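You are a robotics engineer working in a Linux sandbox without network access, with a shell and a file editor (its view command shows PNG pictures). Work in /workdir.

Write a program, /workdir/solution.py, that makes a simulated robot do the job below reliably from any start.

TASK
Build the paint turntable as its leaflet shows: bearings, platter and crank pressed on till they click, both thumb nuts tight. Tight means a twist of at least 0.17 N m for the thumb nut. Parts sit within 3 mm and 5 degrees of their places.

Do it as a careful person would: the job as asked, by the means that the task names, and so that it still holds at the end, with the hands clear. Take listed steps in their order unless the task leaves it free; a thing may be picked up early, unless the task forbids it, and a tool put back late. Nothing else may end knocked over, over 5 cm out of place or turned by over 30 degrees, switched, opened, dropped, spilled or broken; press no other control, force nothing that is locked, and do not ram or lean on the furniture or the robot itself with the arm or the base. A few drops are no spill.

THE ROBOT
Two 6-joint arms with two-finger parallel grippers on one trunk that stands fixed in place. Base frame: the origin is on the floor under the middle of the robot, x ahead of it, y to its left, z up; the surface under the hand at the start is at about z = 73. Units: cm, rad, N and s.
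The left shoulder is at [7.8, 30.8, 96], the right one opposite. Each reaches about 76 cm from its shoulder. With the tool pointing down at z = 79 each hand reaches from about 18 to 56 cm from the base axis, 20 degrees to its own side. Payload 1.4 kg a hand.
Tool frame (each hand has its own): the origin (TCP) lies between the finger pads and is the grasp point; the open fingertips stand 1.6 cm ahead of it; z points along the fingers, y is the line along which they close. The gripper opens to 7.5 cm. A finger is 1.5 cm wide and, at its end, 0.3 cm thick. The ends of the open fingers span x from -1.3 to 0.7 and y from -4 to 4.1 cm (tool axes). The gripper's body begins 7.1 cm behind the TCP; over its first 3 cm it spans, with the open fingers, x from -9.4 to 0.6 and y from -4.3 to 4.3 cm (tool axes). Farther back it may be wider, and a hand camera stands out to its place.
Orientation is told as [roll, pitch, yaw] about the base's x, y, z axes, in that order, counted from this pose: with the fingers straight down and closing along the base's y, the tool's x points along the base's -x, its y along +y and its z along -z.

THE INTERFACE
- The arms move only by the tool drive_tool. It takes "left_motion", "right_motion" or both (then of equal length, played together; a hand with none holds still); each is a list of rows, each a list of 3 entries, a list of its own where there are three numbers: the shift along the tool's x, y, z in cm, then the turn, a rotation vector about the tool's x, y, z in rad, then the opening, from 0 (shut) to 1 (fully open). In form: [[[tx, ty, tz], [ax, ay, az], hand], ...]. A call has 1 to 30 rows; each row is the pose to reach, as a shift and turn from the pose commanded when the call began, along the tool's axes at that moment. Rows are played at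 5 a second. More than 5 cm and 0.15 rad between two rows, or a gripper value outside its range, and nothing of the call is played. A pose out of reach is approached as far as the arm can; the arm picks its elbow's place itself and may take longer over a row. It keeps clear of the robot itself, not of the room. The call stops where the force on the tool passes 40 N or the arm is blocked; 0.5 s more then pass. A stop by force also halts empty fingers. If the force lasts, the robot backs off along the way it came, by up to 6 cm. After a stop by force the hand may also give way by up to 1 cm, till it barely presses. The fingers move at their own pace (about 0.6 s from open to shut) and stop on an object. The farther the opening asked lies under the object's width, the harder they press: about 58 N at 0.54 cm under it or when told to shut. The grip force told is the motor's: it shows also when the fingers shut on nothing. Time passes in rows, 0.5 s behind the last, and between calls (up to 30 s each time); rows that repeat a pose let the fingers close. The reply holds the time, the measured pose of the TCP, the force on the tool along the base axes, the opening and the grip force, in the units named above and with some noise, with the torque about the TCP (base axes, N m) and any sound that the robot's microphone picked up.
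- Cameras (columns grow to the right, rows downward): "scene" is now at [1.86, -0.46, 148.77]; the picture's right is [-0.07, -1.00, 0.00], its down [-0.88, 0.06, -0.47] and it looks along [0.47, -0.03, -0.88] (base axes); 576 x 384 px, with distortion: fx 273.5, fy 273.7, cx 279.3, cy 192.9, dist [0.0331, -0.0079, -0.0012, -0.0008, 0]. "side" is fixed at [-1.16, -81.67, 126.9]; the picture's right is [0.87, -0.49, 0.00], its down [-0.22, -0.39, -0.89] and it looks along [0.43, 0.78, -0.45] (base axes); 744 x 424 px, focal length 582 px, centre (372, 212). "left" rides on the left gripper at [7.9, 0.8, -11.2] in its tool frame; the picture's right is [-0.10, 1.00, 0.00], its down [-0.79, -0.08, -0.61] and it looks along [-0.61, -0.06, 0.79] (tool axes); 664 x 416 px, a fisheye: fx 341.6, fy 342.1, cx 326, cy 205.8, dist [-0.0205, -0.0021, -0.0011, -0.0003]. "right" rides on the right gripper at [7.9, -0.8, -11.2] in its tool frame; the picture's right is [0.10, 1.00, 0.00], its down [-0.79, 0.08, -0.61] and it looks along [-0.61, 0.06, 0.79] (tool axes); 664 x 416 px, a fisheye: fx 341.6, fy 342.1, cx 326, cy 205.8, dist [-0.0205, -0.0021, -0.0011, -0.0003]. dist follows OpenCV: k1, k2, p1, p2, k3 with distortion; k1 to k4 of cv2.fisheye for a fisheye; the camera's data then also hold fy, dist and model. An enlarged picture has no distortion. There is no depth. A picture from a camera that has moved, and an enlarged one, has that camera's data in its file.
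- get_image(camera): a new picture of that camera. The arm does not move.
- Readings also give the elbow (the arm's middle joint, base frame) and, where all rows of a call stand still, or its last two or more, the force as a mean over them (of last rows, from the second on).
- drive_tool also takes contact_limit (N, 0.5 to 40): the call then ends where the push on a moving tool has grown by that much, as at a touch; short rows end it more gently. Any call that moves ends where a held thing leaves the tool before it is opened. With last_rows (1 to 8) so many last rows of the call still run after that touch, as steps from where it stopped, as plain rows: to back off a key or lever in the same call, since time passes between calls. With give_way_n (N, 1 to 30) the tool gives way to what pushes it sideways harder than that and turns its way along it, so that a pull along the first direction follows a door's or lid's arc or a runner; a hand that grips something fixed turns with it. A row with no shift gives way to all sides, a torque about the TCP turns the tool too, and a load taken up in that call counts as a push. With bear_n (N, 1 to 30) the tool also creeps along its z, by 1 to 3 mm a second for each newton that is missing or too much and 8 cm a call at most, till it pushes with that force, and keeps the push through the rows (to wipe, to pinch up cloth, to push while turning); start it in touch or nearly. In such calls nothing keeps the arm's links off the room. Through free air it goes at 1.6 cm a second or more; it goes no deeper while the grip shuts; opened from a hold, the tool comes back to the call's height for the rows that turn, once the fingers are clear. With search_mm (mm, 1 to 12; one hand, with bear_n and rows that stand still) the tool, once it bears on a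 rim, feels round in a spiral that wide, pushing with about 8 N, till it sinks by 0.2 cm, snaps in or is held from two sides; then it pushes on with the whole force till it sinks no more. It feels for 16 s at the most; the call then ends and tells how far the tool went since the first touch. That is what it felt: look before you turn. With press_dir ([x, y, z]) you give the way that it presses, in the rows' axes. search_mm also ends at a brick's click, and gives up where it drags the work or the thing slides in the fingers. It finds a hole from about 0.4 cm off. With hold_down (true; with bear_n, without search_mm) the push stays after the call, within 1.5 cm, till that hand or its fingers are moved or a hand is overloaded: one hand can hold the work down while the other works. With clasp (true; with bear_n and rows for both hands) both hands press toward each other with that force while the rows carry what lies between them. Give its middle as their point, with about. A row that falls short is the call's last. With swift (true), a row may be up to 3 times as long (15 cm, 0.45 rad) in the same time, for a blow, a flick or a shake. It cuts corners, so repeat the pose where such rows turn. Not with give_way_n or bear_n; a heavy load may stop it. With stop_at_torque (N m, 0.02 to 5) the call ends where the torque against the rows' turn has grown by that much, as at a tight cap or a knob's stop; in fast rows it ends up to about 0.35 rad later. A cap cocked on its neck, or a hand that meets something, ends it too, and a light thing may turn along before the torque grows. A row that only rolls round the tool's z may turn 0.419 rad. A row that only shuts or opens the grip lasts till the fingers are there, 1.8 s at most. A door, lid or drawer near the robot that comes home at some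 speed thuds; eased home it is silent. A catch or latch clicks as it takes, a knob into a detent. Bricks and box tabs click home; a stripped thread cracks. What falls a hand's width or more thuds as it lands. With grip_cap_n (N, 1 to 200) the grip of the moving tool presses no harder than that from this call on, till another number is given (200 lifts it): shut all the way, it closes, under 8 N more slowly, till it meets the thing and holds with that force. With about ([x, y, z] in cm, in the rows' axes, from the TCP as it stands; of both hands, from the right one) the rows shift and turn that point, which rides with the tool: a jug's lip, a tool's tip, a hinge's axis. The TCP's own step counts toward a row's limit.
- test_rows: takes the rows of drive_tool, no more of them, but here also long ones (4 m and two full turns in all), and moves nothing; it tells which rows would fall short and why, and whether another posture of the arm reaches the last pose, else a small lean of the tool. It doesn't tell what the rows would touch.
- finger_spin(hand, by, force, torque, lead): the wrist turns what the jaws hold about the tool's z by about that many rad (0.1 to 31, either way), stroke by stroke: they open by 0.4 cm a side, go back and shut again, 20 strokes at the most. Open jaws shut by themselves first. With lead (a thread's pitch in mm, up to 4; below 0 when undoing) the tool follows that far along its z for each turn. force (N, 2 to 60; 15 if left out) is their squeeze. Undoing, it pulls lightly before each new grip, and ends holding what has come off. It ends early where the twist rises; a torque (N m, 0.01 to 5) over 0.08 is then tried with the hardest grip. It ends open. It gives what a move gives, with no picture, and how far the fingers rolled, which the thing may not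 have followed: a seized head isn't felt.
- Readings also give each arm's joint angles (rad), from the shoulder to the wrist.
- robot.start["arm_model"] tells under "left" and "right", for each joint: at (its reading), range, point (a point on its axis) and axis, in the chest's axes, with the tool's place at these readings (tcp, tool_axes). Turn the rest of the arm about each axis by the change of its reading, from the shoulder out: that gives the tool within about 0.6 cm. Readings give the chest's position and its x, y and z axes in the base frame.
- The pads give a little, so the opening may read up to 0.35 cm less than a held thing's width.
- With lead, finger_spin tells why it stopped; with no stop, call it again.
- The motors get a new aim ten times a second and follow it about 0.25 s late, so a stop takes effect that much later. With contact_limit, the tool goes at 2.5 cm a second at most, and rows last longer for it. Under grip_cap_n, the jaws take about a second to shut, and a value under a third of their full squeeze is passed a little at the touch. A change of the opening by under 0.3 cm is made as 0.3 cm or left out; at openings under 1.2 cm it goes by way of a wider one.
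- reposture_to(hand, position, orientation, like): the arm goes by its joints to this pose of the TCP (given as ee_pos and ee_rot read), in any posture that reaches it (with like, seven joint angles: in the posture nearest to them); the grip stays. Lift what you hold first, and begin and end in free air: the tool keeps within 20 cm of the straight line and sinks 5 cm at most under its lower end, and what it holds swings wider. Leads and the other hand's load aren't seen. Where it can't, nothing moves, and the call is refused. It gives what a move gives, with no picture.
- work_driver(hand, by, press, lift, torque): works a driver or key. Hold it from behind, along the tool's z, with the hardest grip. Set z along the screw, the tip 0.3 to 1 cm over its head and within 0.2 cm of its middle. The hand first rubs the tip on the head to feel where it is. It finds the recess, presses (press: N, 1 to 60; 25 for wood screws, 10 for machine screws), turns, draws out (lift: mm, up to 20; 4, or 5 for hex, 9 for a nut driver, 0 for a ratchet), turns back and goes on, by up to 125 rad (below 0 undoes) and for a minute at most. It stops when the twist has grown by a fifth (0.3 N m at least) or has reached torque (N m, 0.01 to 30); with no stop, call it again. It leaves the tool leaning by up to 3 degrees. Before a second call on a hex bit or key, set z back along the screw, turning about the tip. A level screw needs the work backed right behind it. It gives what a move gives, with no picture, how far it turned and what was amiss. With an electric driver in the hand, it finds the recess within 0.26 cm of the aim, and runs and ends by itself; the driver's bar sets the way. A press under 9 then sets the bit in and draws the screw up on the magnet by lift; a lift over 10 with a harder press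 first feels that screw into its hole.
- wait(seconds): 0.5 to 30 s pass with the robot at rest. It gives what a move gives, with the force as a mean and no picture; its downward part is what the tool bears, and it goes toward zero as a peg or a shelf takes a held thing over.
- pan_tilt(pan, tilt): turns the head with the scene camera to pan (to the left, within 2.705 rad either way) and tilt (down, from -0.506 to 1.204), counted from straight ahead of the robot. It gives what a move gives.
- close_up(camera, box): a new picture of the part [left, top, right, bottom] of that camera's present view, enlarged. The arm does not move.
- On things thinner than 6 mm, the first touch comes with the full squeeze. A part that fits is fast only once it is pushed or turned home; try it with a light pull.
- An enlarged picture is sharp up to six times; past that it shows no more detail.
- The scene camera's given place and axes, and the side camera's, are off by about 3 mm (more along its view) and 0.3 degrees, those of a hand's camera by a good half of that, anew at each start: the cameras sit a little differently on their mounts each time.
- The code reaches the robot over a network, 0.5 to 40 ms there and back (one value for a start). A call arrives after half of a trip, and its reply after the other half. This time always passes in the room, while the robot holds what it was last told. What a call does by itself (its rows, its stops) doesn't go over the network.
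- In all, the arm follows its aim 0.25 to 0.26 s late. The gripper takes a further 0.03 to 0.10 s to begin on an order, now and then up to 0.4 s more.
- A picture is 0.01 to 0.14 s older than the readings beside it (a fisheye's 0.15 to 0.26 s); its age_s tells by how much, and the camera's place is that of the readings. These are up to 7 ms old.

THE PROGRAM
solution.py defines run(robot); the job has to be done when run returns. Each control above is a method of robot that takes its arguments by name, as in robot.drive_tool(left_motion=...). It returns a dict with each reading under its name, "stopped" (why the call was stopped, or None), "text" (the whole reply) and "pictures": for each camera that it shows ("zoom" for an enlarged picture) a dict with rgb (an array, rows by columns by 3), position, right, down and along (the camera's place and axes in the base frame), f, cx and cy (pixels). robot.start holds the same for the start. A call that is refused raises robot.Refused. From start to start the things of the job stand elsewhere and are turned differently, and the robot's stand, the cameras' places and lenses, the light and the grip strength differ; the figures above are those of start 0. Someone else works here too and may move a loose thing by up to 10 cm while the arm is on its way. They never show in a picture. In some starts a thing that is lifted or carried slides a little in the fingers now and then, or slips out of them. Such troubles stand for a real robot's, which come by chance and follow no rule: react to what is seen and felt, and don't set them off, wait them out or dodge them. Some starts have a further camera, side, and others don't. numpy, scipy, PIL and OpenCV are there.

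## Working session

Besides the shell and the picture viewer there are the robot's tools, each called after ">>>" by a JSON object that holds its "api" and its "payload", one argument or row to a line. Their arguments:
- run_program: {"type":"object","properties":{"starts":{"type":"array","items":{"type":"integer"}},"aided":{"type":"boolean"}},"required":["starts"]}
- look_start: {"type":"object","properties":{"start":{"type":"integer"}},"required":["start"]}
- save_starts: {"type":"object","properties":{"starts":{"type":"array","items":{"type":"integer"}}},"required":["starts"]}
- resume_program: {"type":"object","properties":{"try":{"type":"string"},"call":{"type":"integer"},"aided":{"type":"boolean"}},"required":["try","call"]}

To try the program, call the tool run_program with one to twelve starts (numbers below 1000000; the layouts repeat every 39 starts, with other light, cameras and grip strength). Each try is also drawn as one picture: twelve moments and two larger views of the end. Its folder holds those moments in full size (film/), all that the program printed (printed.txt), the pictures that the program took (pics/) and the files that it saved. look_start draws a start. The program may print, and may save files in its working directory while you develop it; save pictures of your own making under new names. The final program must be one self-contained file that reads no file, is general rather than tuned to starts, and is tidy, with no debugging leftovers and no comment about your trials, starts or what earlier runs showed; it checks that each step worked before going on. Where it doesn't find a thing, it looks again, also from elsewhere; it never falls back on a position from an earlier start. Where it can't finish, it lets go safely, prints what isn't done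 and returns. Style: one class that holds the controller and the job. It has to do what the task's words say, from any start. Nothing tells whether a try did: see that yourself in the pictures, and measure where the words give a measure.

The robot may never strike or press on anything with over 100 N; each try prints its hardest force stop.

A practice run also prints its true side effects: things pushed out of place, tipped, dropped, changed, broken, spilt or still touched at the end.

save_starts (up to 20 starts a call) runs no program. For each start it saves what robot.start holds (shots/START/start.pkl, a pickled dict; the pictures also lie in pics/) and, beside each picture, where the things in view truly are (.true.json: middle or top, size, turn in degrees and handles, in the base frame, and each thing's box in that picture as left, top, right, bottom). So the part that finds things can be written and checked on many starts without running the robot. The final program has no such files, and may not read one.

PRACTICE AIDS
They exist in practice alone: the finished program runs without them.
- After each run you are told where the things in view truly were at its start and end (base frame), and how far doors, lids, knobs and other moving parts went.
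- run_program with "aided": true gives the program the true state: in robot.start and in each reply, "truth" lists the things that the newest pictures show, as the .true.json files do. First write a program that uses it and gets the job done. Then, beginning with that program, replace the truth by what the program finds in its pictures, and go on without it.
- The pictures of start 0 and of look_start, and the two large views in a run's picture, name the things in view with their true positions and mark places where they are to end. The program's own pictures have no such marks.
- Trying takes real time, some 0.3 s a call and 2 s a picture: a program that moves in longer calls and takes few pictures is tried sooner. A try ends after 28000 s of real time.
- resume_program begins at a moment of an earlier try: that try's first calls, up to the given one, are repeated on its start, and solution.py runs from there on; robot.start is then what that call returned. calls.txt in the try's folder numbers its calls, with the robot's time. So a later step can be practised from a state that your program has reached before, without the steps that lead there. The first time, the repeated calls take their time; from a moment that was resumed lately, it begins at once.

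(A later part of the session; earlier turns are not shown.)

```bash
cd /workdir && cat src/30_vision* src/35_survey*
```

```text
# ---------------------------------------------------------------- fitting a shape to a picture

def make_view(picture, camera):
    """An enlarged (undistorted) picture with the pose of its camera."""
    return SimpleNamespace(image=cv2.GaussianBlur(picture['rgb'].astype(np.float32), (0, 0), 0.7), camera=camera,
                           f=float(picture['f']), centre=np.array([picture['cx'], picture['cy']], float))


def camera_of(picture):
    axes = np.array([picture['right'], picture['down'], picture['along']]).T
    return pose(picture['position'], Rotation.from_matrix(axes).as_rotvec())


def shrunk(view, factor):
    if factor > 0.8:
        return view
    image = cv2.resize(view.image, None, fx=factor, fy=factor, interpolation=cv2.INTER_AREA)
    return SimpleNamespace(image=image, camera=view.camera, f=view.f * factor, centre=(view.centre + 0.5) * factor - 0.5)


def window(view, points, margin):
    """The part of a view that shows these points and so many cm around them."""
    points = apply(inv(view.camera), points)
    flat, size = pixels(view, points), np.array(view.image.shape[1::-1])
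    pad = margin * view.f / max(np.median(points[:, 2]), 5) + 16
    low = np.clip(flat.min(0) - pad, 0, size - 32).astype(int)
    high = np.clip(flat.max(0) + pad, low + 32, size).astype(int)
    return SimpleNamespace(image=view.image[low[1]:high[1], low[0]:high[0]], camera=view.camera, f=view.f,
                           centre=view.centre - low)


def pixels(view, points):
    """Where points given in the camera's frame appear."""
    return view.centre + view.f * points[..., :2] / np.maximum(points[..., 2:], 0.5)


def ray_to_level(view, pixel, height):
    """The point at this height that appears at this pixel."""
    ray = view.camera[:3, :3] @ np.r_[(pixel - view.centre) / view.f, 1]
    return view.camera[:3, 3] + ray * (height - view.camera[2, 3]) / ray[2]


def tone_of(colours, tone):
    """A weighted sum of the colours' logarithms; its steps do not depend on colour cast or exposure."""
    return np.log(colours + 12) @ np.asarray(tone, np.float32)


def sample(image, places):
    places = places.astype(np.float32)
    return cv2.remap(image, places[..., 0], places[..., 1], cv2.INTER_LINEAR, borderMode=cv2.BORDER_REPLICATE)


def paint(view, place, pieces, mask=None):
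    """Draws pieces into a mask. Returns it with the corners of each piece's outline, in the camera's frame."""
    if mask is None:
        mask = np.zeros(view.image.shape[:2], np.uint8)
    to_camera, loops = inv(view.camera) @ place, []
    for piece in pieces:
        corners = apply(to_camera, piece)
        flat = pixels(view, corners).astype(np.float32)
        order = cv2.convexHull(flat, returnPoints=False)[:, 0]
        cv2.fillConvexPoly(mask, np.round(flat[order] * 16).astype(np.int32), 1, cv2.LINE_8, 4)
        loops.append(corners[order])
    return mask, loops


def outline(view, place, patches, hidden=None):
    """Points on the visible borders of a thing's patches: camera-frame points, outward normals and tones."""
    height, width = view.image.shape[:2]
    found, eye = [np.zeros((0, 8))], apply(inv(place), view.camera[:3, 3])
    for patch in patches:
        if patch.facing * (eye - patch.pieces[0][0])[2] < 0.2 * abs(patch.facing) * norm(eye):
            continue
        mask, loops = paint(view, place, patch.pieces)
        begin, end = np.vstack(loops), np.vstack([np.roll(loop, -1, 0) for loop in loops])
        length = np.r_[0, np.cumsum(norm(end - begin, axis=1))]
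        step = max(2.5 * np.median(begin[:, 2]) / view.f, length[-1] / (150 + 40 * len(loops)))
        along = np.arange(step / 2, length[-1], step)
        side = np.searchsorted(length, along) - 1
        share = (along - length[side]) / (length[side + 1] - length[side])
        points = begin[side] + share[:, None] * (end - begin)[side]
        flat = pixels(view, points)
        tangent = pixels(view, points + 1e-3 * (end - begin)[side]) - flat
        normal = tangent[:, ::-1] * [1, -1] / (norm(tangent, axis=1, keepdims=True) + 1e-12)
        keep = (flat > 3).all(1) & (flat < [width - 4, height - 4]).all(1) & (points[:, 2] > 2)
        points, flat, normal = points[keep], flat[keep], normal[keep]
        cover = paint(view, place, patch.behind, None if hidden is None else hidden.copy())[0]
        outer, inner = (np.round(flat + shift * normal).astype(int)[:, ::-1].T for shift in (2, -2))
        keep = (mask[tuple(outer)] | cover[tuple(outer)] | cover[tuple(inner)]) == 0
        if patch.within:
            keep &= paint(view, place, patch.within)[0][tuple(inner)] > 0
        found.append(np.c_[points, normal, np.tile(patch.tone, (len(points), 1))][keep])
    found = np.vstack(found)
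    return found[:, :3], found[:, 3:5], found[:, 5:]


def find_edges(view, flat, normal, tones, reach):
    """For each border point, the offset along its normal of the best edge and that edge's strength (0 to 1)."""
    offsets = np.arange(-reach - 2, reach + 2.01, 0.5)
    colours = sample(view.image, flat[:, None] + offsets[:, None] * normal[:, None])
    tone = np.einsum('ijk,ik->ij', np.log(colours + 12), tones)
    slope = norm(colours[:, 2:-4] - colours[:, 4:-2], axis=2) + norm(colours[:, 1:-5] - colours[:, 5:-1], axis=2)
    drop = np.maximum(tone[:, :-6] - tone[:, 6:], 0)
    drop = np.where(tones.any(1)[:, None], drop, slope / 250)
    strength = drop / (drop + 0.12) * slope / (slope + 12)
    offsets = offsets[3:-3]
    peak = (slope[:, 1:-1] >= slope[:, :-2]) & (slope[:, 1:-1] > slope[:, 2:])
    best = np.argmax(peak * (strength * np.exp(-0.5 * (offsets / reach) ** 2))[:, 1:-1], 1) + 1
    rows = np.arange(len(flat))
    before, top, after = (slope[rows, best + k] for k in (-1, 0, 1))
    fine = np.clip(0.5 * (before - after) / np.minimum(before - 2 * top + after, -1e-6), -1, 1)
    return offsets[best] + 0.5 * fine, strength[rows, best] * peak[rows, best - 1]


def refine(view, place, patches, prior, spread, hidden=None, reaches=(5, 3, 2, 2)):
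    """Moves a pose until the outline lies on the picture's edges, weighed against a prior pose.

    spread holds the prior's standard deviations along and about its own axes.
    Returns the pose, the share of the outline that edges bear out, and the number of border points seen.
    """
    score, count = 0.0, 0
    for reach in reaches:
        points, normal, tones = outline(view, place, patches, hidden)
        if len(points) < 12:
            return place, 0.0, 0
        offset, strength = find_edges(view, pixels(view, points), normal, tones, reach)
        goal = (pixels(view, points) * normal).sum(1) + offset
        local = apply(inv(place) @ view.camera, points)
        for _ in range(4):
            to_camera = inv(view.camera) @ place
            points = apply(to_camera, local)
            miss = goal - (pixels(view, points) * normal).sum(1)
            pull = np.c_[normal, -(normal * points[:, :2]).sum(1) / points[:, 2]] * (view.f / points[:, 2:])
            pull = pull @ to_camera[:3, :3]
            jacobian = np.c_[pull, np.cross(local, pull)]
            weight = strength / (1 + (miss / (0.3 * reach)) ** 2) / (0.4 * reach ** 2)
            stiffness = 1 / np.asarray(spread) ** 2
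            step = np.linalg.solve(jacobian.T @ (jacobian * weight[:, None]) + np.diag(stiffness),
                                   jacobian.T @ (weight * miss) - stiffness * twist(inv(prior) @ place))
            place = place @ pose(step[:3], step[3:])
        score, count = float(np.mean(strength * np.exp(-0.5 * (miss / 0.9) ** 2))), len(points)
    return place, score, count


def slide(view, place, patches, reach, hidden=None):
    """The shift across the line of sight, up to reach, that puts the outline best on the picture's edges."""
    points, normal, tones = outline(view, place, patches, hidden)
    if len(points) < 12:
        return place, 0.0
    depth = np.median(points[:, 2])
    span = int(reach * view.f / depth) + 1
    flat = np.round(pixels(view, points)).astype(int)
    low, high = flat.min(0), flat.max(0) + 1
    pad = span + 3
    around = cv2.copyMakeBorder(view.image, pad, pad, pad, pad, cv2.BORDER_REPLICATE)
    around = cv2.GaussianBlur(around[low[1]:high[1] + 2 * pad, low[0]:high[0] + 2 * pad], (0, 0), 0.9)
    total = np.zeros((2 * span + 1, 2 * span + 1), np.float32)
    for tone in np.unique(tones[tones.any(1)], axis=0):
        shade = tone_of(around, tone)
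        field = np.dstack([cv2.Sobel(shade, -1, 1, 0), cv2.Sobel(shade, -1, 0, 1)])[3:-3, 3:-3]
        field /= norm(field, axis=2, keepdims=True) + 0.25
        template = np.zeros((high[1] - low[1], high[0] - low[0], 2), np.float32)
        chosen = (tones == tone).all(1)
        np.add.at(template, tuple((flat[chosen] - low)[:, ::-1].T), -normal[chosen])
        total += cv2.matchTemplate(field, template, cv2.TM_CCORR) / len(points)
    shifts = np.arange(-span, span + 1)
    total *= 1 - 0.15 * (shifts ** 2 + shifts[:, None] ** 2) / span ** 2
    _, score, _, best = cv2.minMaxLoc(total)
    shift = view.camera[:3, :3] @ np.r_[(np.array(best) - span) * depth / view.f, 0]
    return pose(shift) @ place, score


def seen_aside(view, place, shifted):
    """A pose swung about the camera till it appears where the shifted one does."""
    first, second = (each[:3, 3] - view.camera[:3, 3] for each in (place, shifted))
    swing = pose(view.camera[:3, 3], np.cross(first / norm(first), second / norm(second)))
    return swing @ pose(-view.camera[:3, 3]) @ place


def distinct(found, corners):
    """Fits from the best down, without those that repeat a better one or score under half of the best."""
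    found, kept = sorted(found, key=lambda entry: -entry[1]), []
    for entry in found:
        if entry[1] >= found[0][1] / 2 and all(np.abs(apply(entry[0] - other[0], corners)).max() > 0.05 for other in kept):
            kept.append(entry)
    return kept


def fit(view, guesses, patches, reach, spread, blockers=()):
    """The best fit of a thing among guesses that may be off by reach. blockers are (pose, pieces) in the way."""
    depth = apply(inv(view.camera), guesses[0][:3, 3])[2]
    corners = np.vstack([piece for patch in patches for piece in patch.pieces])
    view = window(view, np.vstack([apply(guess, corners) for guess in guesses]), reach + 0.3)
    levels = [shrunk(view, depth / view.f / size) for size in (0.07, 0.035, 0.018)]
    masks = []
    for each in levels:
        mask = np.zeros(each.image.shape[:2], np.uint8)
        for place, pieces in blockers:
            paint(each, place, pieces, mask)
        margin = 2 * int(0.08 * each.f / depth + 1) + 1
        masks.append(cv2.dilate(mask, np.ones((margin, margin), np.uint8)))
    slid = sorted(((*slide(levels[0], guess, patches, reach, masks[0]), guess) for guess in guesses),
                  key=lambda entry: -entry[1])
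    starts = [(place, guess, (4, 2.5, 2)) for place, _, guess in slid[:4]]
    if norm(np.ptp(corners, axis=0)) * max(spread[3:]) > 0.9:
        starts += [(start, guess, reaches) for place, guess, _ in starts for start in (place, seen_aside(view, guess, place))
                   for reaches in ((8, 6, 4, 3, 2), (14, 11, 8, 6, 4, 3, 2))]
    starts.append((guesses[0], guesses[0], (4, 2.5, 2)))
    found = [(*refine(levels[0], place, patches, guess, spread, masks[0], reaches), guess) for place, guess, reaches in starts]
    for k in (1, 2):
        if levels[k].f > levels[k - 1].f:
            found = [(*refine(levels[k], place, patches, guess, spread, masks[k], (3, 2, 2)), guess)
                     for place, _, _, guess in distinct(found, corners)[:5 - 2 * k]]
    place, score, count, _ = max(found, key=lambda entry: entry[1])
    return SimpleNamespace(place=place, score=score, count=count)


def mosaic(pictures):
    """Joins enlarged pictures from one resting camera into one view."""
    f = float(np.mean([picture['f'] for picture in pictures]))
    sizes = [np.array(picture['rgb'].shape[1::-1]) for picture in pictures]
    centres = [np.array([picture['cx'], picture['cy']]) for picture in pictures]
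    low = np.min([-centre * f / picture['f'] for centre, picture in zip(centres, pictures)], 0)
    high = np.max([(size - centre) * f / picture['f'] for size, centre, picture in zip(sizes, centres, pictures)], 0)
    size = tuple(int(extent) for extent in high - low)
    total = np.zeros(size[::-1] + (4,), np.float32)
    for centre, picture in zip(centres, pictures):
        rows, columns = (np.minimum(np.arange(n), np.arange(n)[::-1]) for n in picture['rgb'].shape[:2])
        weight = np.outer(rows, columns)[..., None].astype(np.float32)
        scale = f / picture['f']
        total += cv2.warpAffine(np.dstack([picture['rgb'] * weight, weight]), np.c_[scale * np.eye(2), -low - scale * centre], size)
    joined = {'rgb': total[..., :3] / np.maximum(total[..., 3:], 1e-3), 'f': f, 'cx': -low[0], 'cy': -low[1]}
    return make_view(joined, camera_of(pictures[0]))



# ---------------------------------------------------------------- finding the kit on the table

CELL, GRID_ORIGIN, GRID_SHAPE = 0.25, np.array([5.0, -75.0]), (340, 520)
WALL = 30.0  # the height given to what stands behind the kit
GRID = np.dstack(np.meshgrid(*map(np.arange, GRID_SHAPE), indexing='ij')) * CELL + GRID_ORIGIN


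def disc(radius):
    return cv2.getStructuringElement(cv2.MORPH_ELLIPSE, (2 * round(radius) + 1,) * 2)


def morphed(mask, operation, radius):
    """A grid mask eroded, dilated, opened or closed by a radius in cm."""
    return cv2.morphologyEx(mask.astype(np.uint8), operation, disc(radius / CELL)) > 0


def areas_over(mask, area):
    """The connected areas of a grid mask that are larger than area, with their holes filled."""
    loops = cv2.findContours(mask.astype(np.uint8), cv2.RETR_EXTERNAL, cv2.CHAIN_APPROX_SIMPLE)[0]
    large = [loop for loop in loops if cv2.contourArea(loop) * CELL ** 2 > area]
    return cv2.drawContours(np.zeros(GRID_SHAPE, np.uint8), large, -1, 1, -1) > 0


def from_above(view, image, height):
    """An image as it would appear on the grid if all that it shows lay so high above the table; 0 outside it."""
    points = apply(inv(view.camera), np.dstack([GRID, np.full(GRID_SHAPE, TABLE + height)]))
    return cv2.remap(image, pixels(view, points).astype(np.float32), None, cv2.INTER_LINEAR)


def against_table(view):
    """How much more yellow, red and dark than the table each pixel is."""
    tones = tone_of(view.image, np.array([YELLOW, RED, DARK]).T)
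    above = from_above(view, tones, 0)
    seen = above.any(2)
    nearest = np.argsort(norm((GRID[seen] - [50, -15]) * [1, 0.72], axis=1))[:28000]
    return tones - np.median(above[seen][nearest], axis=0)


def coloured(tones, kind):
    return ((tones > kind.colour[:, 0]) & (tones < kind.colour[:, 1])).all(-1)


def spots(view, tones, kind, allowed, count):
    """The places that stand out most in a part's colour and size, each with the heading of its length."""
    length, width, height = kind.spot
    leading = np.abs(kind.colour.mean(1)).argmax()
    strength = from_above(view, np.sqrt(np.abs(tones[..., leading])) * coloured(tones, kind), height)
    span = np.arange(-int(length / CELL * 0.5 + 6), int(length / CELL * 0.5 + 6) + 1) * CELL
    x, y = np.meshgrid(span, span, indexing='ij')
    headings, responses = np.arange(0, np.pi, 4 * DEG if length > width else np.pi), []
    for angle in headings:
        along, across = x * np.cos(angle) + y * np.sin(angle), y * np.cos(angle) - x * np.sin(angle)
        beyond = np.maximum(np.abs(along) - length / 2, np.abs(across) - width / 2) if length > width \
            else np.hypot(x, y) - width / 2
        inner, outer = beyond < 0, (beyond > 0.2) & (beyond < 1.2)
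        responses.append(cv2.filter2D(strength, -1, inner / inner.sum() - outer / outer.sum()))
    response, found = np.max(responses, 0) * allowed, []
    while len(found) < count and response.max() > 0.06:
        cell = np.unravel_index(response.argmax(), GRID_SHAPE)
        found.append((np.r_[GRID[cell], TABLE + height], headings[np.argmax([each[cell] for each in responses])]))
        response[norm(GRID - GRID[cell], axis=2) < max(0.6 * length, 2)] = 0
    return found


def attitudes(kind, length):
    """Ways in which a part may rest, in groups from likely to unlikely."""
    def around(count, tip, rolls=(0,)):
        return [spin(2 * np.pi * k / count) @ pose(turn=(tip * DEG, 0, 0)) @ spin(roll)
                for k in range(count) for roll in rolls]

    if kind in (BASE, COVER):
        return [[spin(length), spin(length + np.pi)]]
    if kind is CRANK:
        return [around(24, 90, (-0.12, np.pi + 0.12)) + around(24, 0), around(24, 157, (np.pi / 2,))]
    if kind in GEARS:
        rolls, rim = (0, kind.period / 2), kind.corners[:, 0].max() - 0.45
        on_stub, on_top = np.degrees(np.arctan2([1.03, kind.height - 2.2], rim))
        return [around(1, 0, np.arange(3) * kind.period / 3) + around(6, on_stub / 2, rolls) + around(12, on_stub, rolls),
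                around(16, 90, rolls) + around(16, 180 - on_top, rolls)]
    if kind in (BEARING, SLEEVE):
        return [around(1, 0), around(24, 89) + around(8, 25)]
    return [around(1, 0), around(1, 180), around(24, 90) + around(8, 25) + around(8, 155)]


def cell_of(points):
    """The grid's row and column under each point."""
    cells = np.clip(np.round((points[..., :2] - GRID_ORIGIN) / CELL).astype(int), 0, np.array(GRID_SHAPE) - 1)
    return cells[..., 0], cells[..., 1]


def floor_under(view, point, ground):
    """The level on which a thing stands that would be at this point if it stood on the table."""
    pixel = pixels(view, apply(inv(view.camera), point))
    rises = [rise for rise in np.arange(0.2, 8, 0.2) if ground[cell_of(ray_to_level(view, pixel, point[2] + rise))] > rise - 0.1]
    return TABLE + max(rises, default=0)


def resting(view, kind, turn, point, floor):
    """The pose with this turn that stands on the floor and has its middle in line with point."""
    corners = apply(turn, kind.corners - kind.middle)
    middle = ray_to_level(view, pixels(view, apply(inv(view.camera), point)), floor - corners[:, 2].min())
    return pose(middle) @ turn @ pose(-kind.middle)


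def sighting(view, tones, kind, point, length, floor, blockers):
    """The best fit of a part near a point. Its score counts both the outline and the colour inside it."""
    best = None
    for turns in attitudes(kind, length):
        guesses = [resting(view, kind, turn, point, floor) for turn in turns]
        tip = 0.1 if len(turns) > 2 else 0.02
        match = fit(view, guesses, kind.patches, 1.2, [0.8, 0.8, 0.8, tip, tip, 0.1], blockers)
        inside = paint(view, match.place, kind.patches[0].pieces)[0]
        if kind is BEARING:
            inside &= 1 - paint(view, match.place, kind.patches[1].pieces)[0]
        for place, pieces in blockers:
            inside &= 1 - paint(view, place, pieces)[0]
        match.score *= min(1, coloured(tones[inside > 0], kind).sum() / (kind.fill * inside.sum() + 20))
        if best is None or match.score > best.score + 0.05:
            best = match
        if best.score > max(0.42, kind.least + 0.08) or best.score < 0.1 and kind not in GEARS:
            break
    best.place = resting(view, kind, pose(turn=twist(best.place)[3:]), apply(best.place, kind.middle), floor)
    return best


def find_kit(view, tones, wanted, known, ground, rest):
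    """Fits for as many of the wanted parts as can be seen.

    known holds the (pose, pieces) of things to pass over, ground the heights of what a part may lie on, and rest
    the least height at which the cover lies.
    """
    pale = morphed(from_above(view, tones[..., 0], 0) < -0.15, cv2.MORPH_OPEN, 0.5)
    allowed = morphed(~areas_over(pale, 400), cv2.MORPH_DILATE, 1.5) & (np.abs(GRID - [46, -5]) < [31, 55]).all(2) & (ground < WALL)
    found, known = [], list(known)
    for kind in wanted:
        hidden = np.zeros(tones.shape[:2], np.uint8)
        for place, pieces in known:
            paint(view, place, pieces, hidden)
        best = None
        for point, length in spots(view, tones * (1 - cv2.dilate(hidden, disc(2))[..., None]), kind, allowed, 6):
            floor = max(floor_under(view, point, ground), TABLE + rest * (kind is COVER))
            match = sighting(view, tones, kind, point, length, floor, known)
            if match.score > (best.score if best else kind.least):
                best = match
            if best and best.score > kind.least + 0.08:
                break
        if best:
            found.append(SimpleNamespace(kind=kind, place=best.place, seat=None, score=best.score))
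            known.append((best.place, kind.pieces))
    return found


def clutter_map(view, tones, known):
    """The height of all else on the table, as far as one view bounds it, and where the table is bare."""
    yellow, red, dark = np.moveaxis(cv2.GaussianBlur(tones, (0, 0), 1.5), 2, 0)
    parts = np.zeros(tones.shape[:2], np.uint8)
    for place, pieces in known:
        paint(view, place, pieces, parts)
    others = cv2.dilate(parts, disc(7)) == 0
    tall = ((yellow < -0.16) | (red > 0.3)) & others
    odd = tall | ((yellow + 2 * red > 0.24) | (dark > 0.7)) & others

    def at(mask, height):
        return from_above(view, mask.astype(np.float32), height) > 0.4

    bare = areas_over(at(~odd, 0), 1000) & at(~odd, 0)
    depth = np.cumsum(bare, 0) * CELL
    standing = depth > 3
    for height in (0, 1.5):
        solid = morphed(morphed(at(odd, height) & (depth > 3), cv2.MORPH_OPEN, 0.25), cv2.MORPH_CLOSE, 0.75)
        solid |= at(~others, height) & morphed(solid, cv2.MORPH_CLOSE, 3.5)
        standing &= areas_over(solid, 5)
    heights = 1.7 * standing.astype(np.float32)
    for height in range(3, 11):
        standing &= at(tall, height)
        heights[standing] = height + 0.2
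    heights[morphed(heights > 7, cv2.MORPH_DILATE, 4.5) & (heights > 0) & (heights < 3)] = 3
    wall = morphed(areas_over(at(tall, 0), 200) & (depth > 20), cv2.MORPH_OPEN, 2)
    heights[np.cumsum(wall, 0) > 0] = WALL
    return heights, bare
```

```bash
cd /workdir && cat src/40_planning* src/50_control*
```

```text
# ---------------------------------------------------------------- room for the hand

MARGINS = np.array([0, 0.25, 0.5, 0.75, 1.0, 1.5, 2.0, 3.0])
HOVER = 5.5
TILTS = np.array([-25, -16, -8, 0, 8, 16, 24, 32, 40, 46]) * DEG
TIPS = np.array([[x, y, 1.6] for x in (-0.55, 0.62) for y in (-0.5, 0.5)])


def solids_of(parts):
    return [(part.place, part.kind.bulk) for part in parts]


def raised(heights, things):
    """A height map with the (pose, pieces) of things added."""
    heights = heights.copy()
    for place, pieces in things:
        for piece in pieces:
            corners = apply(place, piece)
            cells = cv2.convexHull(np.round((corners[:, 1::-1] - GRID_ORIGIN[::-1]) / CELL * 16).astype(np.int32))
            mask = cv2.fillConvexPoly(np.zeros(GRID_SHAPE, np.uint8), cells, 1, cv2.LINE_8, 4) > 0
            heights[mask] = np.maximum(heights[mask], corners[:, 2].max() - TABLE)
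    return heights


def widened(heights):
    """A height map grown by each of the margins; the bare table does not count."""
    heights = np.where(heights > 0, heights, -9).astype(np.float32)
    return np.dstack([cv2.dilate(heights, disc(margin / CELL)) for margin in MARGINS])


def gaps(obstacles, tools, points):
    """For each tool pose, the distance of each of the hand's points from the obstacles, and its height."""
    points = carried(tools, points)
    heights = points[..., 2] - TABLE
    rows, columns = cell_of(points)
    near = heights < obstacles[rows, columns, -1] + MARGINS[-1]
    above = np.maximum(heights[near][:, None] - obstacles[rows[near], columns[near]], 0)
    distances = np.full(heights.shape, MARGINS[-1])
    distances[near] = np.minimum(np.hypot(above, MARGINS).min(1), MARGINS[-1])
    return distances, heights


def out_of_sight(obstacles, point, eyes):
    """For each of the eyes, whether something on the table hides a point from it."""
    rays = point + np.linspace(0.12, 0.8, 24)[:, None, None] * (eyes - point)
    return (obstacles[(*cell_of(rays), 0)] > rays[..., 2] - TABLE).any(0)


def in_front(thing, point, eye):
    """Whether a thing lies on the eye's side of a point."""
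    corners = thing.kind.corners
    nearest = np.clip(apply(inv(thing.place), point), corners.min(0), corners.max(0))
    return (apply(thing.place, 0.95 * nearest + 0.05 * thing.kind.middle) - point) @ (eye - point) > 0


def platform_gaps(arm, angles, points):
    """For each set of readings, how much more room the hand has from the robot's platform than the robot demands."""
    beyond = (carried(forward(arm, angles)[0], points) - arm.origin)[..., ::2] - PLATFORM_EDGE
    return (norm(np.maximum(beyond, 0), axis=2) + np.minimum(beyond.max(2), 0) - np.where(points[:, 0] > 2, 1.1, 1.7)).min(1)


def off_table(tools, width, part=None):
    """Tool poses raised as far as needed to keep the fingertips off the table, whose height a part on it tells best."""
    table = min(apply(part.place, part.kind.corners)[:, 2].min(), TABLE + 0.3) if part else TABLE
    tools = np.array(tools).reshape(-1, 4, 4)
    lowest = (tools[:, 2, :3] @ (TIPS * [1, width, 1]).T).min(1) + tools[:, 2, 3]
    tools[:, 2, 3] += np.maximum(table + 0.22 - lowest, 0)
    return tools


def rate(arm, tools, opening, obstacles):
    """The cost of each tool pose (infinite if the arm can't take it and rise from it) and its joint angles."""
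    costs, angles = np.full(len(tools), np.inf), np.zeros((len(tools), 6))
    wrists = tools[:, :3, 3] - 24 * tools[:, :3, 2] - 4.4 * tools[:, :3, 0]
    chosen = np.flatnonzero((tools[:, 2, 2] < -0.3) & (norm(wrists[:, :2] - arm.points[0, :2], axis=1) < 58))
    if len(chosen):
        angles[chosen], room = solve_joints(arm, tools[chosen], offset=arm.offset)
        chosen, room = chosen[room > 0.05], room[room > 0.05]
    if len(chosen):
        above, room_above = solve_joints(arm, pose(HOVER * UP) @ tools[chosen], angles[chosen], arm.offset)
        points = hand_points(opening)
        spare = np.minimum(platform_gaps(arm, angles[chosen], points[::3]), platform_gaps(arm, above, points[::3]))
        room = np.minimum(np.minimum(room, room_above + 0.03), 0.05 + spare / 5)
        distances, heights = gaps(obstacles, tools[chosen], points)
        distances = np.where(points[:, 2] < 0.6, np.minimum(distances, np.maximum(heights, 0)), distances)
        costs[chosen] = (0.5 * np.exp(-distances / 0.22).sum(1) + 6 * np.exp(-distances.min(1) / 0.3)
                         + 40 * (distances.min(1) < 0.1) + 4 * np.exp(-room / 0.08) + np.where(room > 0.05, 0, np.inf)
                         + 4 * np.exp((0.5 - above[:, 2]) / 0.2))
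    return costs, angles


def grip_pose(kind, place, heading, tilt):
    """The tool's pose in a part's frame, with the pads on the part and the fingertips no lower than it allows."""
    drop = max((TIPS - PAD) @ [np.sin(tilt), 0, np.cos(tilt)])
    return tool_pose((place, 0, kind.hold.floor + drop), heading, tilt) @ pose(-PAD)


def upright_tilt(grips):
    """The tool's tilt at which a part that has this pose in the tool's frame stands most upright."""
    return np.arctan2(-grips[..., 0, 2], -grips[..., 2, 2])


def least_lean(grips):
    """The least lean with which a part in this grip can be set down on the table."""
    tilts = np.clip(upright_tilt(grips), -24 * DEG, 42 * DEG)
    return np.arccos(np.clip(-grips[..., 0, 2] * np.sin(tilts) - grips[..., 2, 2] * np.cos(tilts), -1, 1))


def overturned(part):
    return lean(part.place) > part.kind.hold.settles + 5 * DEG


def upside_down(part):
    return lean(part.place) > 150 * DEG


def opening_for(width):
    return min(width + 1.8, 7.5)


def standing_grips(part):
    """Groups of (tool poses, width, opening, cost) for the grips in which a part is put on its seat.

    If there is room, the fingers open wider than a gear's teeth, so that they cannot tip it over.
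    """
    kind, width = part.kind, part.kind.hold.width
    holds = np.array([grip_pose(kind, place, heading, tilt) for place in kind.hold.places
                      for heading in kind.hold.headings or np.arange(24) * 15 * DEG for tilt in TILTS])
    tools = (part.place if kind.hold.headings else swung(part.place)) @ holds
    openings = [(opening_for(2 * kind.corners[:, 0].max() - 0.5), 0), (opening_for(width), 5)] if kind in GEARS \
        else [(opening_for(width), 0)]
    return [] if overturned(part) else [(tools, width, opening, cost) for opening, cost in openings]


def lying_grips(part):
    """Groups of (tool poses, width, opening, cost) for grips across a part that does not stand."""
    kind, axes, rolls = part.kind, part.place[:3, :3].T, [0]
    if lean(part.place) < 12 * DEG:
        return []
    if kind is CRANK:
        spans = [([axes[axis]], middle, width) for axis, middle, width in CRANK_SPANS if abs(axes[axis, 2]) < 0.3]
    elif kind is COVER:
        spans = [([line], (0, 0, 0.4), width) for line, width in zip(axes[1:], (3.2, 0.8)) if abs(line[2]) < 0.3]
    else:
        radii = norm(kind.corners[:, :2], axis=1)
        lines = ring(1, 0, corners=24)[:12] if abs(axes[2, 2]) > 0.98 else [np.cross(UP, axes[2])]
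        spans = [(lines, (0, 0, kind.corners[radii > radii.max() - 0.02, 2].mean()), 2 * radii.max())]
        rolls = [0] if len(lines) > 1 else [0, -0.2, 0.2, -0.4, 0.4]
    return [(np.array([pose(apply(part.place, middle), roll * axes[2])
                       @ tool_pose((0, 0, 0), np.arctan2(line[1], line[0]) + side, tilt) @ pose(0.2 * UP - PAD)
                       for line in lines for side in (-np.pi / 2, np.pi / 2) for tilt in np.arange(-28, 57, 4) * DEG]),
             width, opening_for(width), 8 * abs(roll) + 8 * (kind is CRANK and width < 1.5))
            for lines, middle, width in spans for roll in rolls]


def runs_into(part, tools, opening):
    """For each tool pose, whether the open fingers would run into the part that they are to take."""
    points = hand_points(opening)
    points = np.hstack([carried(inv(part.place) @ lifted(tools, height), points[points[:, 2] > -2.5]) for height in (0, 0.7)])
    faces = [ConvexHull(piece).equations for piece in part.kind.bulk]
    return np.any([((points @ each[:, :3].T + each[:, 3]).max(2) < 0.15).any(1) for each in faces], 0)


def moved_with(kind, tool, old, new):
    """A tool pose that follows a part from its old pose to its new one, but not a round part's turn about its axis."""
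    if kind.hold.headings:
        return new @ inv(old) @ tool
    return pose(new[:3, 3], np.cross(old[:3, 2], new[:3, 2])) @ pose(-old[:3, 3]) @ tool


def squared(kind, grip, pivot):
    """A part's pose in the tool's frame once the pads have centred its pivot and turned it flat against them."""
    if kind.hold.headings:
        across = grip[:3, np.abs(grip[1, :3]).argmax()]
        across = across * np.sign(across[1])
    else:
        across, pivot = np.array([0, 1, 0]) - grip[1, 2] * grip[:3, 2], pivot * UP
    pivot = apply(grip, pivot)
    return pose(pivot * [1, 0, 1], np.cross(across / norm(across), [0, 1, 0])) @ pose(-pivot) @ grip


def sits(step, local):
    """Whether a part with this pose on the base is at its place, or started there if it has yet to be driven home."""
    allowance = step.entry - step.seat[2, 3] - 0.1 if step.kind in (NUT, *CLICKING) else 0.25
    return local is not None and abs(local[2, 3] - step.seat[2, 3]) < allowance and lean(local) < 0.1


def tight(twists):
    """Whether these readings of a nut's twist, good to about 0.06 N m each, bear out the 0.17 N m that is asked."""
    second, highest = sorted([0, 0, *twists])[-2:]
    return highest > 0.27 or second > 0.2


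HEAD_POSES = 2 * [(-0.12, 1.04), (-0.12, 1.12), (0.1, 1.0), (-0.3, 1.0), (-0.12, 0.96)]
CROWDED = 45  # a grip that costs more would touch something
STROKE_STEP, STROKE_OPENING = 7.5 * DEG, 3.8
THREADED = 1.5  # turns after which a nut cannot be lifted off


class Setback(Exception):
    """A step did not work and may be tried again."""


class Builder:
    """Controls both arms and carries out the job."""

    def __init__(self, robot):
        self.robot, self.step, self.clicked = robot, None, False
        self.arms = [make_arm(name, robot.start) for name in ('right', 'left')]
        self.take_readings(robot.start)
        self.lenses = robot.start['pictures']
        for arm in self.arms:
            arm.mount = inv(self.tool_of(arm)) @ camera_of(self.lenses[arm.name])
        self.base, self.parts, self.fixtures = None, [], []
        self.tried, self.absent = [], []  # in the present step: the grips tried, and the parts not found where they seemed to be
        self.clutter, self.bare = np.zeros(GRID_SHAPE), None
        self.steps = [SimpleNamespace(kind=kind, seat=pose((x, 0, z)), entry=entry, part=None, done=False, doubted=False,
                                      turns=0.0, idle=[], twists=[]) for kind, x, z, entry in LEAFLET]

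    # ------------------------------------------------------------ moving

    def take_readings(self, reply):
        self.reply = reply
        self.clicked |= 'snap' in reply['text']
        for arm in self.arms:
            turn = Rotation.from_euler('xyz', reply[arm.name + '_ee_rot']) * Rotation.from_rotvec((0, np.pi, 0))
            tool = pose(reply[arm.name + '_ee_pos'] + arm.origin, turn.as_rotvec())
            arm.read = solve_joints(arm, tool, np.array(reply[arm.name + '_joint angles'])[JOINTS])[0][0]
            arm.width = reply[arm.name + '_grip_width']

    def tool_of(self, arm):
        """Where the tool truly is, by the readings and the calibration."""
        return forward(arm, arm.read + arm.offset)[0]

    def speeds_of(self, arm, point):
        """How a point that rides with the tool shifts and turns with each joint."""
        tool, jacobian = forward(arm, arm.read + arm.offset)
        jacobian[:3] += np.cross(jacobian[3:], point - tool[:3, 3], axis=0)
        return jacobian

    def play(self, arm, aims, opening=None, squeeze=FULL_GRIP):
        """Commands the joint angles of each row in turn."""
        if opening is not None:
            arm.opening = float(np.clip(opening, 0, 7.5))
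        options, arm.squeeze = {} if squeeze == arm.squeeze else {'grip_cap_n': squeeze}, squeeze
        for first in range(0, len(aims), 30):
            chunk = np.clip(aims[first:first + 30], *arm.stops.T)
            steps = [twist(step) for step in inv(forward(arm, arm.aim)[0]) @ forward(arm, chunk)[0]]
            rows = [[step[:3].tolist(), step[3:].tolist(), arm.opening / 7.5] for step in steps]
            self.take_readings(self.robot.drive_tool(**{arm.name + '_motion': rows}, **options))
            if self.reply['stopped'] or 'out of reach' in self.reply['text']:
                arm.aim = arm.read.copy()
                raise Setback(f"the {arm.name} arm stopped: {self.reply['stopped'] or 'out of reach'}")
            arm.aim = chunk[-1]

    def paced(self, arm, aims, speed):
        """Rows from the present aim through these aims, easing in and out, with the tool no faster than speed."""
        aims = np.array([arm.aim, *aims])
        tools = forward(arm, aims)[0]
        shifts = norm(np.diff(tools[:, :3, 3], axis=0), axis=1)
        turns = Rotation.from_matrix(tools[1:, :3, :3] @ tools[:-1, :3, :3].transpose(0, 2, 1)).magnitude()
        swings = np.abs(np.diff(aims, axis=0))[:, :5].max(1)
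        cost = np.max([shifts / (0.2 * speed), turns / 0.125, swings / (0.009 * speed)], 0)
        cost = np.r_[0, np.cumsum(cost + 1e-9)]
        count = int(cost[-1] + 1) + (cost[-1] > 1.5)
        steps = np.minimum(1, np.minimum(np.arange(1, count + 1), np.arange(count, 0, -1)) / 2)
        marks = np.cumsum(steps) / steps.sum() * cost[-1]
        return list(np.array([np.interp(marks, cost, joint) for joint in aims.T]).T)

    def follow(self, arm, path, speed, opening=None, free=True):
        """Takes the joints along a path, aiming ahead by what friction and sag hold back; in free air it learns these."""
        way = np.sign(np.gradient(path, axis=0)) * (np.ptp(path, axis=0) > 0.15 * DEG)
        aims = path + arm.sag + way * arm.friction
        self.play(arm, self.paced(arm, aims, speed) + [aims[-1]], opening)
        if free:
            miss = np.clip(path[-1] - arm.read, -DEG, DEG) * (np.abs(path[-1] - path[len(path) // 2]) > 0.5 * DEG)
            arm.sag += 0.4 * miss
            arm.friction += 0.12 * miss * way[-1]

    def path_through(self, arm, tools):
        """Joint readings that take the tool from where it is through these poses, or as near to them as it gets."""
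        path, room = solve_joints(arm, tools, arm.read, arm.offset)
        path[0] = arm.read
        for k in np.flatnonzero(room[1:] < -0.02) + 1:
            path[k] = nearest_joints(arm, tools[k], path[k - 1])
        return path

    def glide(self, arm, tool, speed=8.0, opening=None, free=True):
        """Moves the tool along a straight line."""
        self.follow(arm, self.path_through(arm, between(self.tool_of(arm), tool, 7)), speed, opening, free)

    def rise(self, arm, height=HOVER, speed=10.0):
        self.glide(arm, lifted(self.tool_of(arm), height), speed, free=False)

    def settle(self, arm):
        """Waits till the arm stands still."""
        for _ in range(4):
            before = self.tool_of(arm)
            self.take_readings(self.robot.wait(seconds=0.5))
            if norm((self.tool_of(arm) - before)[:3, 3]) < 0.1:
                return

    def relax(self, arm, opening=None, rows=1):
        """Aims at where the arm is, so that it presses on nothing."""
        self.play(arm, self.paced(arm, [arm.read + arm.sag], 12) + [arm.read + arm.sag] * rows, opening)

    def anchor(self, arm):
        """Makes the robot's aim known again after a stop, by sending the arm to where it is."""
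        self.settle(arm)
        arm.aim = arm.read.copy()
        self.take_readings(self.robot.reposture_to(
            hand=arm.name, position=self.reply[arm.name + '_ee_pos'], orientation=self.reply[arm.name + '_ee_rot'],
            like=self.reply[arm.name + '_joint angles']))

    def heights(self, without=None):
        """The height map of all that stands on the table."""
        things = [part for part in [self.base, *self.parts] if part is not without and all(part is not arm.held for arm in self.arms)]
        return raised(self.clutter, solids_of(things) + self.fixtures)

    def obstacles(self, without=None):
        return widened(self.heights(without))

    def parked(self, arm):
        return np.abs(arm.read - PARK).max() < 0.1

    def park(self, arms):
        for arm in arms:
            if not self.parked(arm):
                self.travel(arm, PARK)

    def travel(self, arm, goal, opening=None):
        """Goes by the joints to a pose, arching over what stands in between; the other arm makes room first."""
        if goal is not PARK:
            self.park([other for other in self.arms if other is not arm])
        shares = np.linspace(0, 1, 31)[:, None]
        path = straight = arm.read + shares * (goal - arm.read)
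        if self.bare is not None:
            points, obstacles, best = hand_points(max(arm.width, opening or 0)), self.obstacles(), -np.inf
            if arm.held:
                points = np.vstack([points, apply(arm.grip, skin(arm.held.kind.bulk, 1.0))])
            for lift, fold in ((0, 0), (0.06, 0), (0.12, 0.03), (0.2, 0.05), (0.2, 0.2), (0.32, 0.1), (0.45, 0.3)):
                arch = straight + np.sin(np.pi * shares) ** 0.6 * [0, -lift, fold, 0, 0, 0]
                distances, heights = gaps(obstacles, forward(arm, arch + arm.offset)[0], points)
                room = np.minimum(np.minimum(distances, heights - 1).min(1), 2.5 + 3 * platform_gaps(arm, arch, points))
                spare = (room - np.minimum(2.5, np.minimum(room[0] + 8 * shares, room[-1] + 8 - 8 * shares)[:, 0]))[1:-1].min()
                if spare > best + 0.05:
                    path, best = arch, spare
                if spare > -0.1:
                    break
        self.follow(arm, path, 20, opening)

    def hover(self, arm, tool, height, guess=None, opening=None):
        """Travels to so high above a tool pose."""
        self.travel(arm, solve_joints(arm, lifted(tool, height), guess, arm.offset)[0][0], opening)

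    def nudge(self, arm, point, target, turn=None, lever=1, tolerance=0.03):
        """Brings a point of the tool over a target by short pulses of the wrist, which its friction turns into fine steps.

        Over means on the arc along which the shoulder alone lowers it. turn is a wanted turn about the vertical,
        which counts as a shift at the end of lever.
        """
        first, joints = self.tool_of(arm), [3, 4] if turn is None else [3, 4, 5]
        wanted = before = None
        for _ in range(8):
            tool = self.tool_of(arm)
            now = apply(tool, point)
            speeds = self.speeds_of(arm, now)
            onto_level = np.c_[np.eye(2), -speeds[:2, 1] / speeds[2, 1]]
            error, effect = onto_level @ (target - now), onto_level @ speeds[:3, joints]
            if turn is not None:
                error = np.r_[error, lever * (turn - twist(tool @ inv(first))[5])]
                effect = np.vstack([effect, lever * speeds[5, joints]])
            if wanted is not None:
                gone = np.linalg.solve(effect, before - error)
                arm.breakaway[joints] += np.clip(np.sign(wanted) * (wanted - gone), -0.15 * DEG, 0.15 * DEG) * (wanted != 0)
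                arm.breakaway = np.clip(arm.breakaway, arm.friction, arm.friction + 1.2 * DEG)
            if norm(error) < tolerance:
                return
            wanted, before = np.linalg.solve(effect, error), error
            wanted *= np.abs(wanted) * norm(effect, axis=0) > 0.4 * tolerance
            pulse, centre = np.zeros(6), arm.read + arm.sag
            pulse[joints] = np.sign(wanted) * (arm.breakaway[joints] + np.minimum(np.abs(wanted) / 0.45, 2.2 * DEG))
            lead_in = self.paced(arm, [centre], 12) if np.abs(arm.aim - centre)[:3].max() > 0.4 * DEG else []
            self.play(arm, lead_in + [centre + pulse, centre + np.pad(wanted, (3, 3 - len(joints)))])

    def pushing(self, arm, point, force):
        """The aim with which the arm, staying where it is, pushes down at a point with this force."""
        deflection = -force * self.speeds_of(arm, point)[2] / STIFFNESS
        return arm.read + arm.sag + deflection + np.clip(deflection, -arm.friction, arm.friction)

    def lower(self, arm, depth, force=0.0):
        """Lowers the tool by the shoulder alone, which leaves the wrist as it was set."""
        speeds = self.speeds_of(arm, self.tool_of(arm)[:3, 3])[2, 1]
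        aim = arm.read + arm.sag
        aim[1] -= (depth + (1 if depth >= 0 else -1) * abs(speeds) * arm.friction[1]) / speeds + force * speeds / STIFFNESS[1]
        self.play(arm, self.paced(arm, [aim], 3) + [aim])
```

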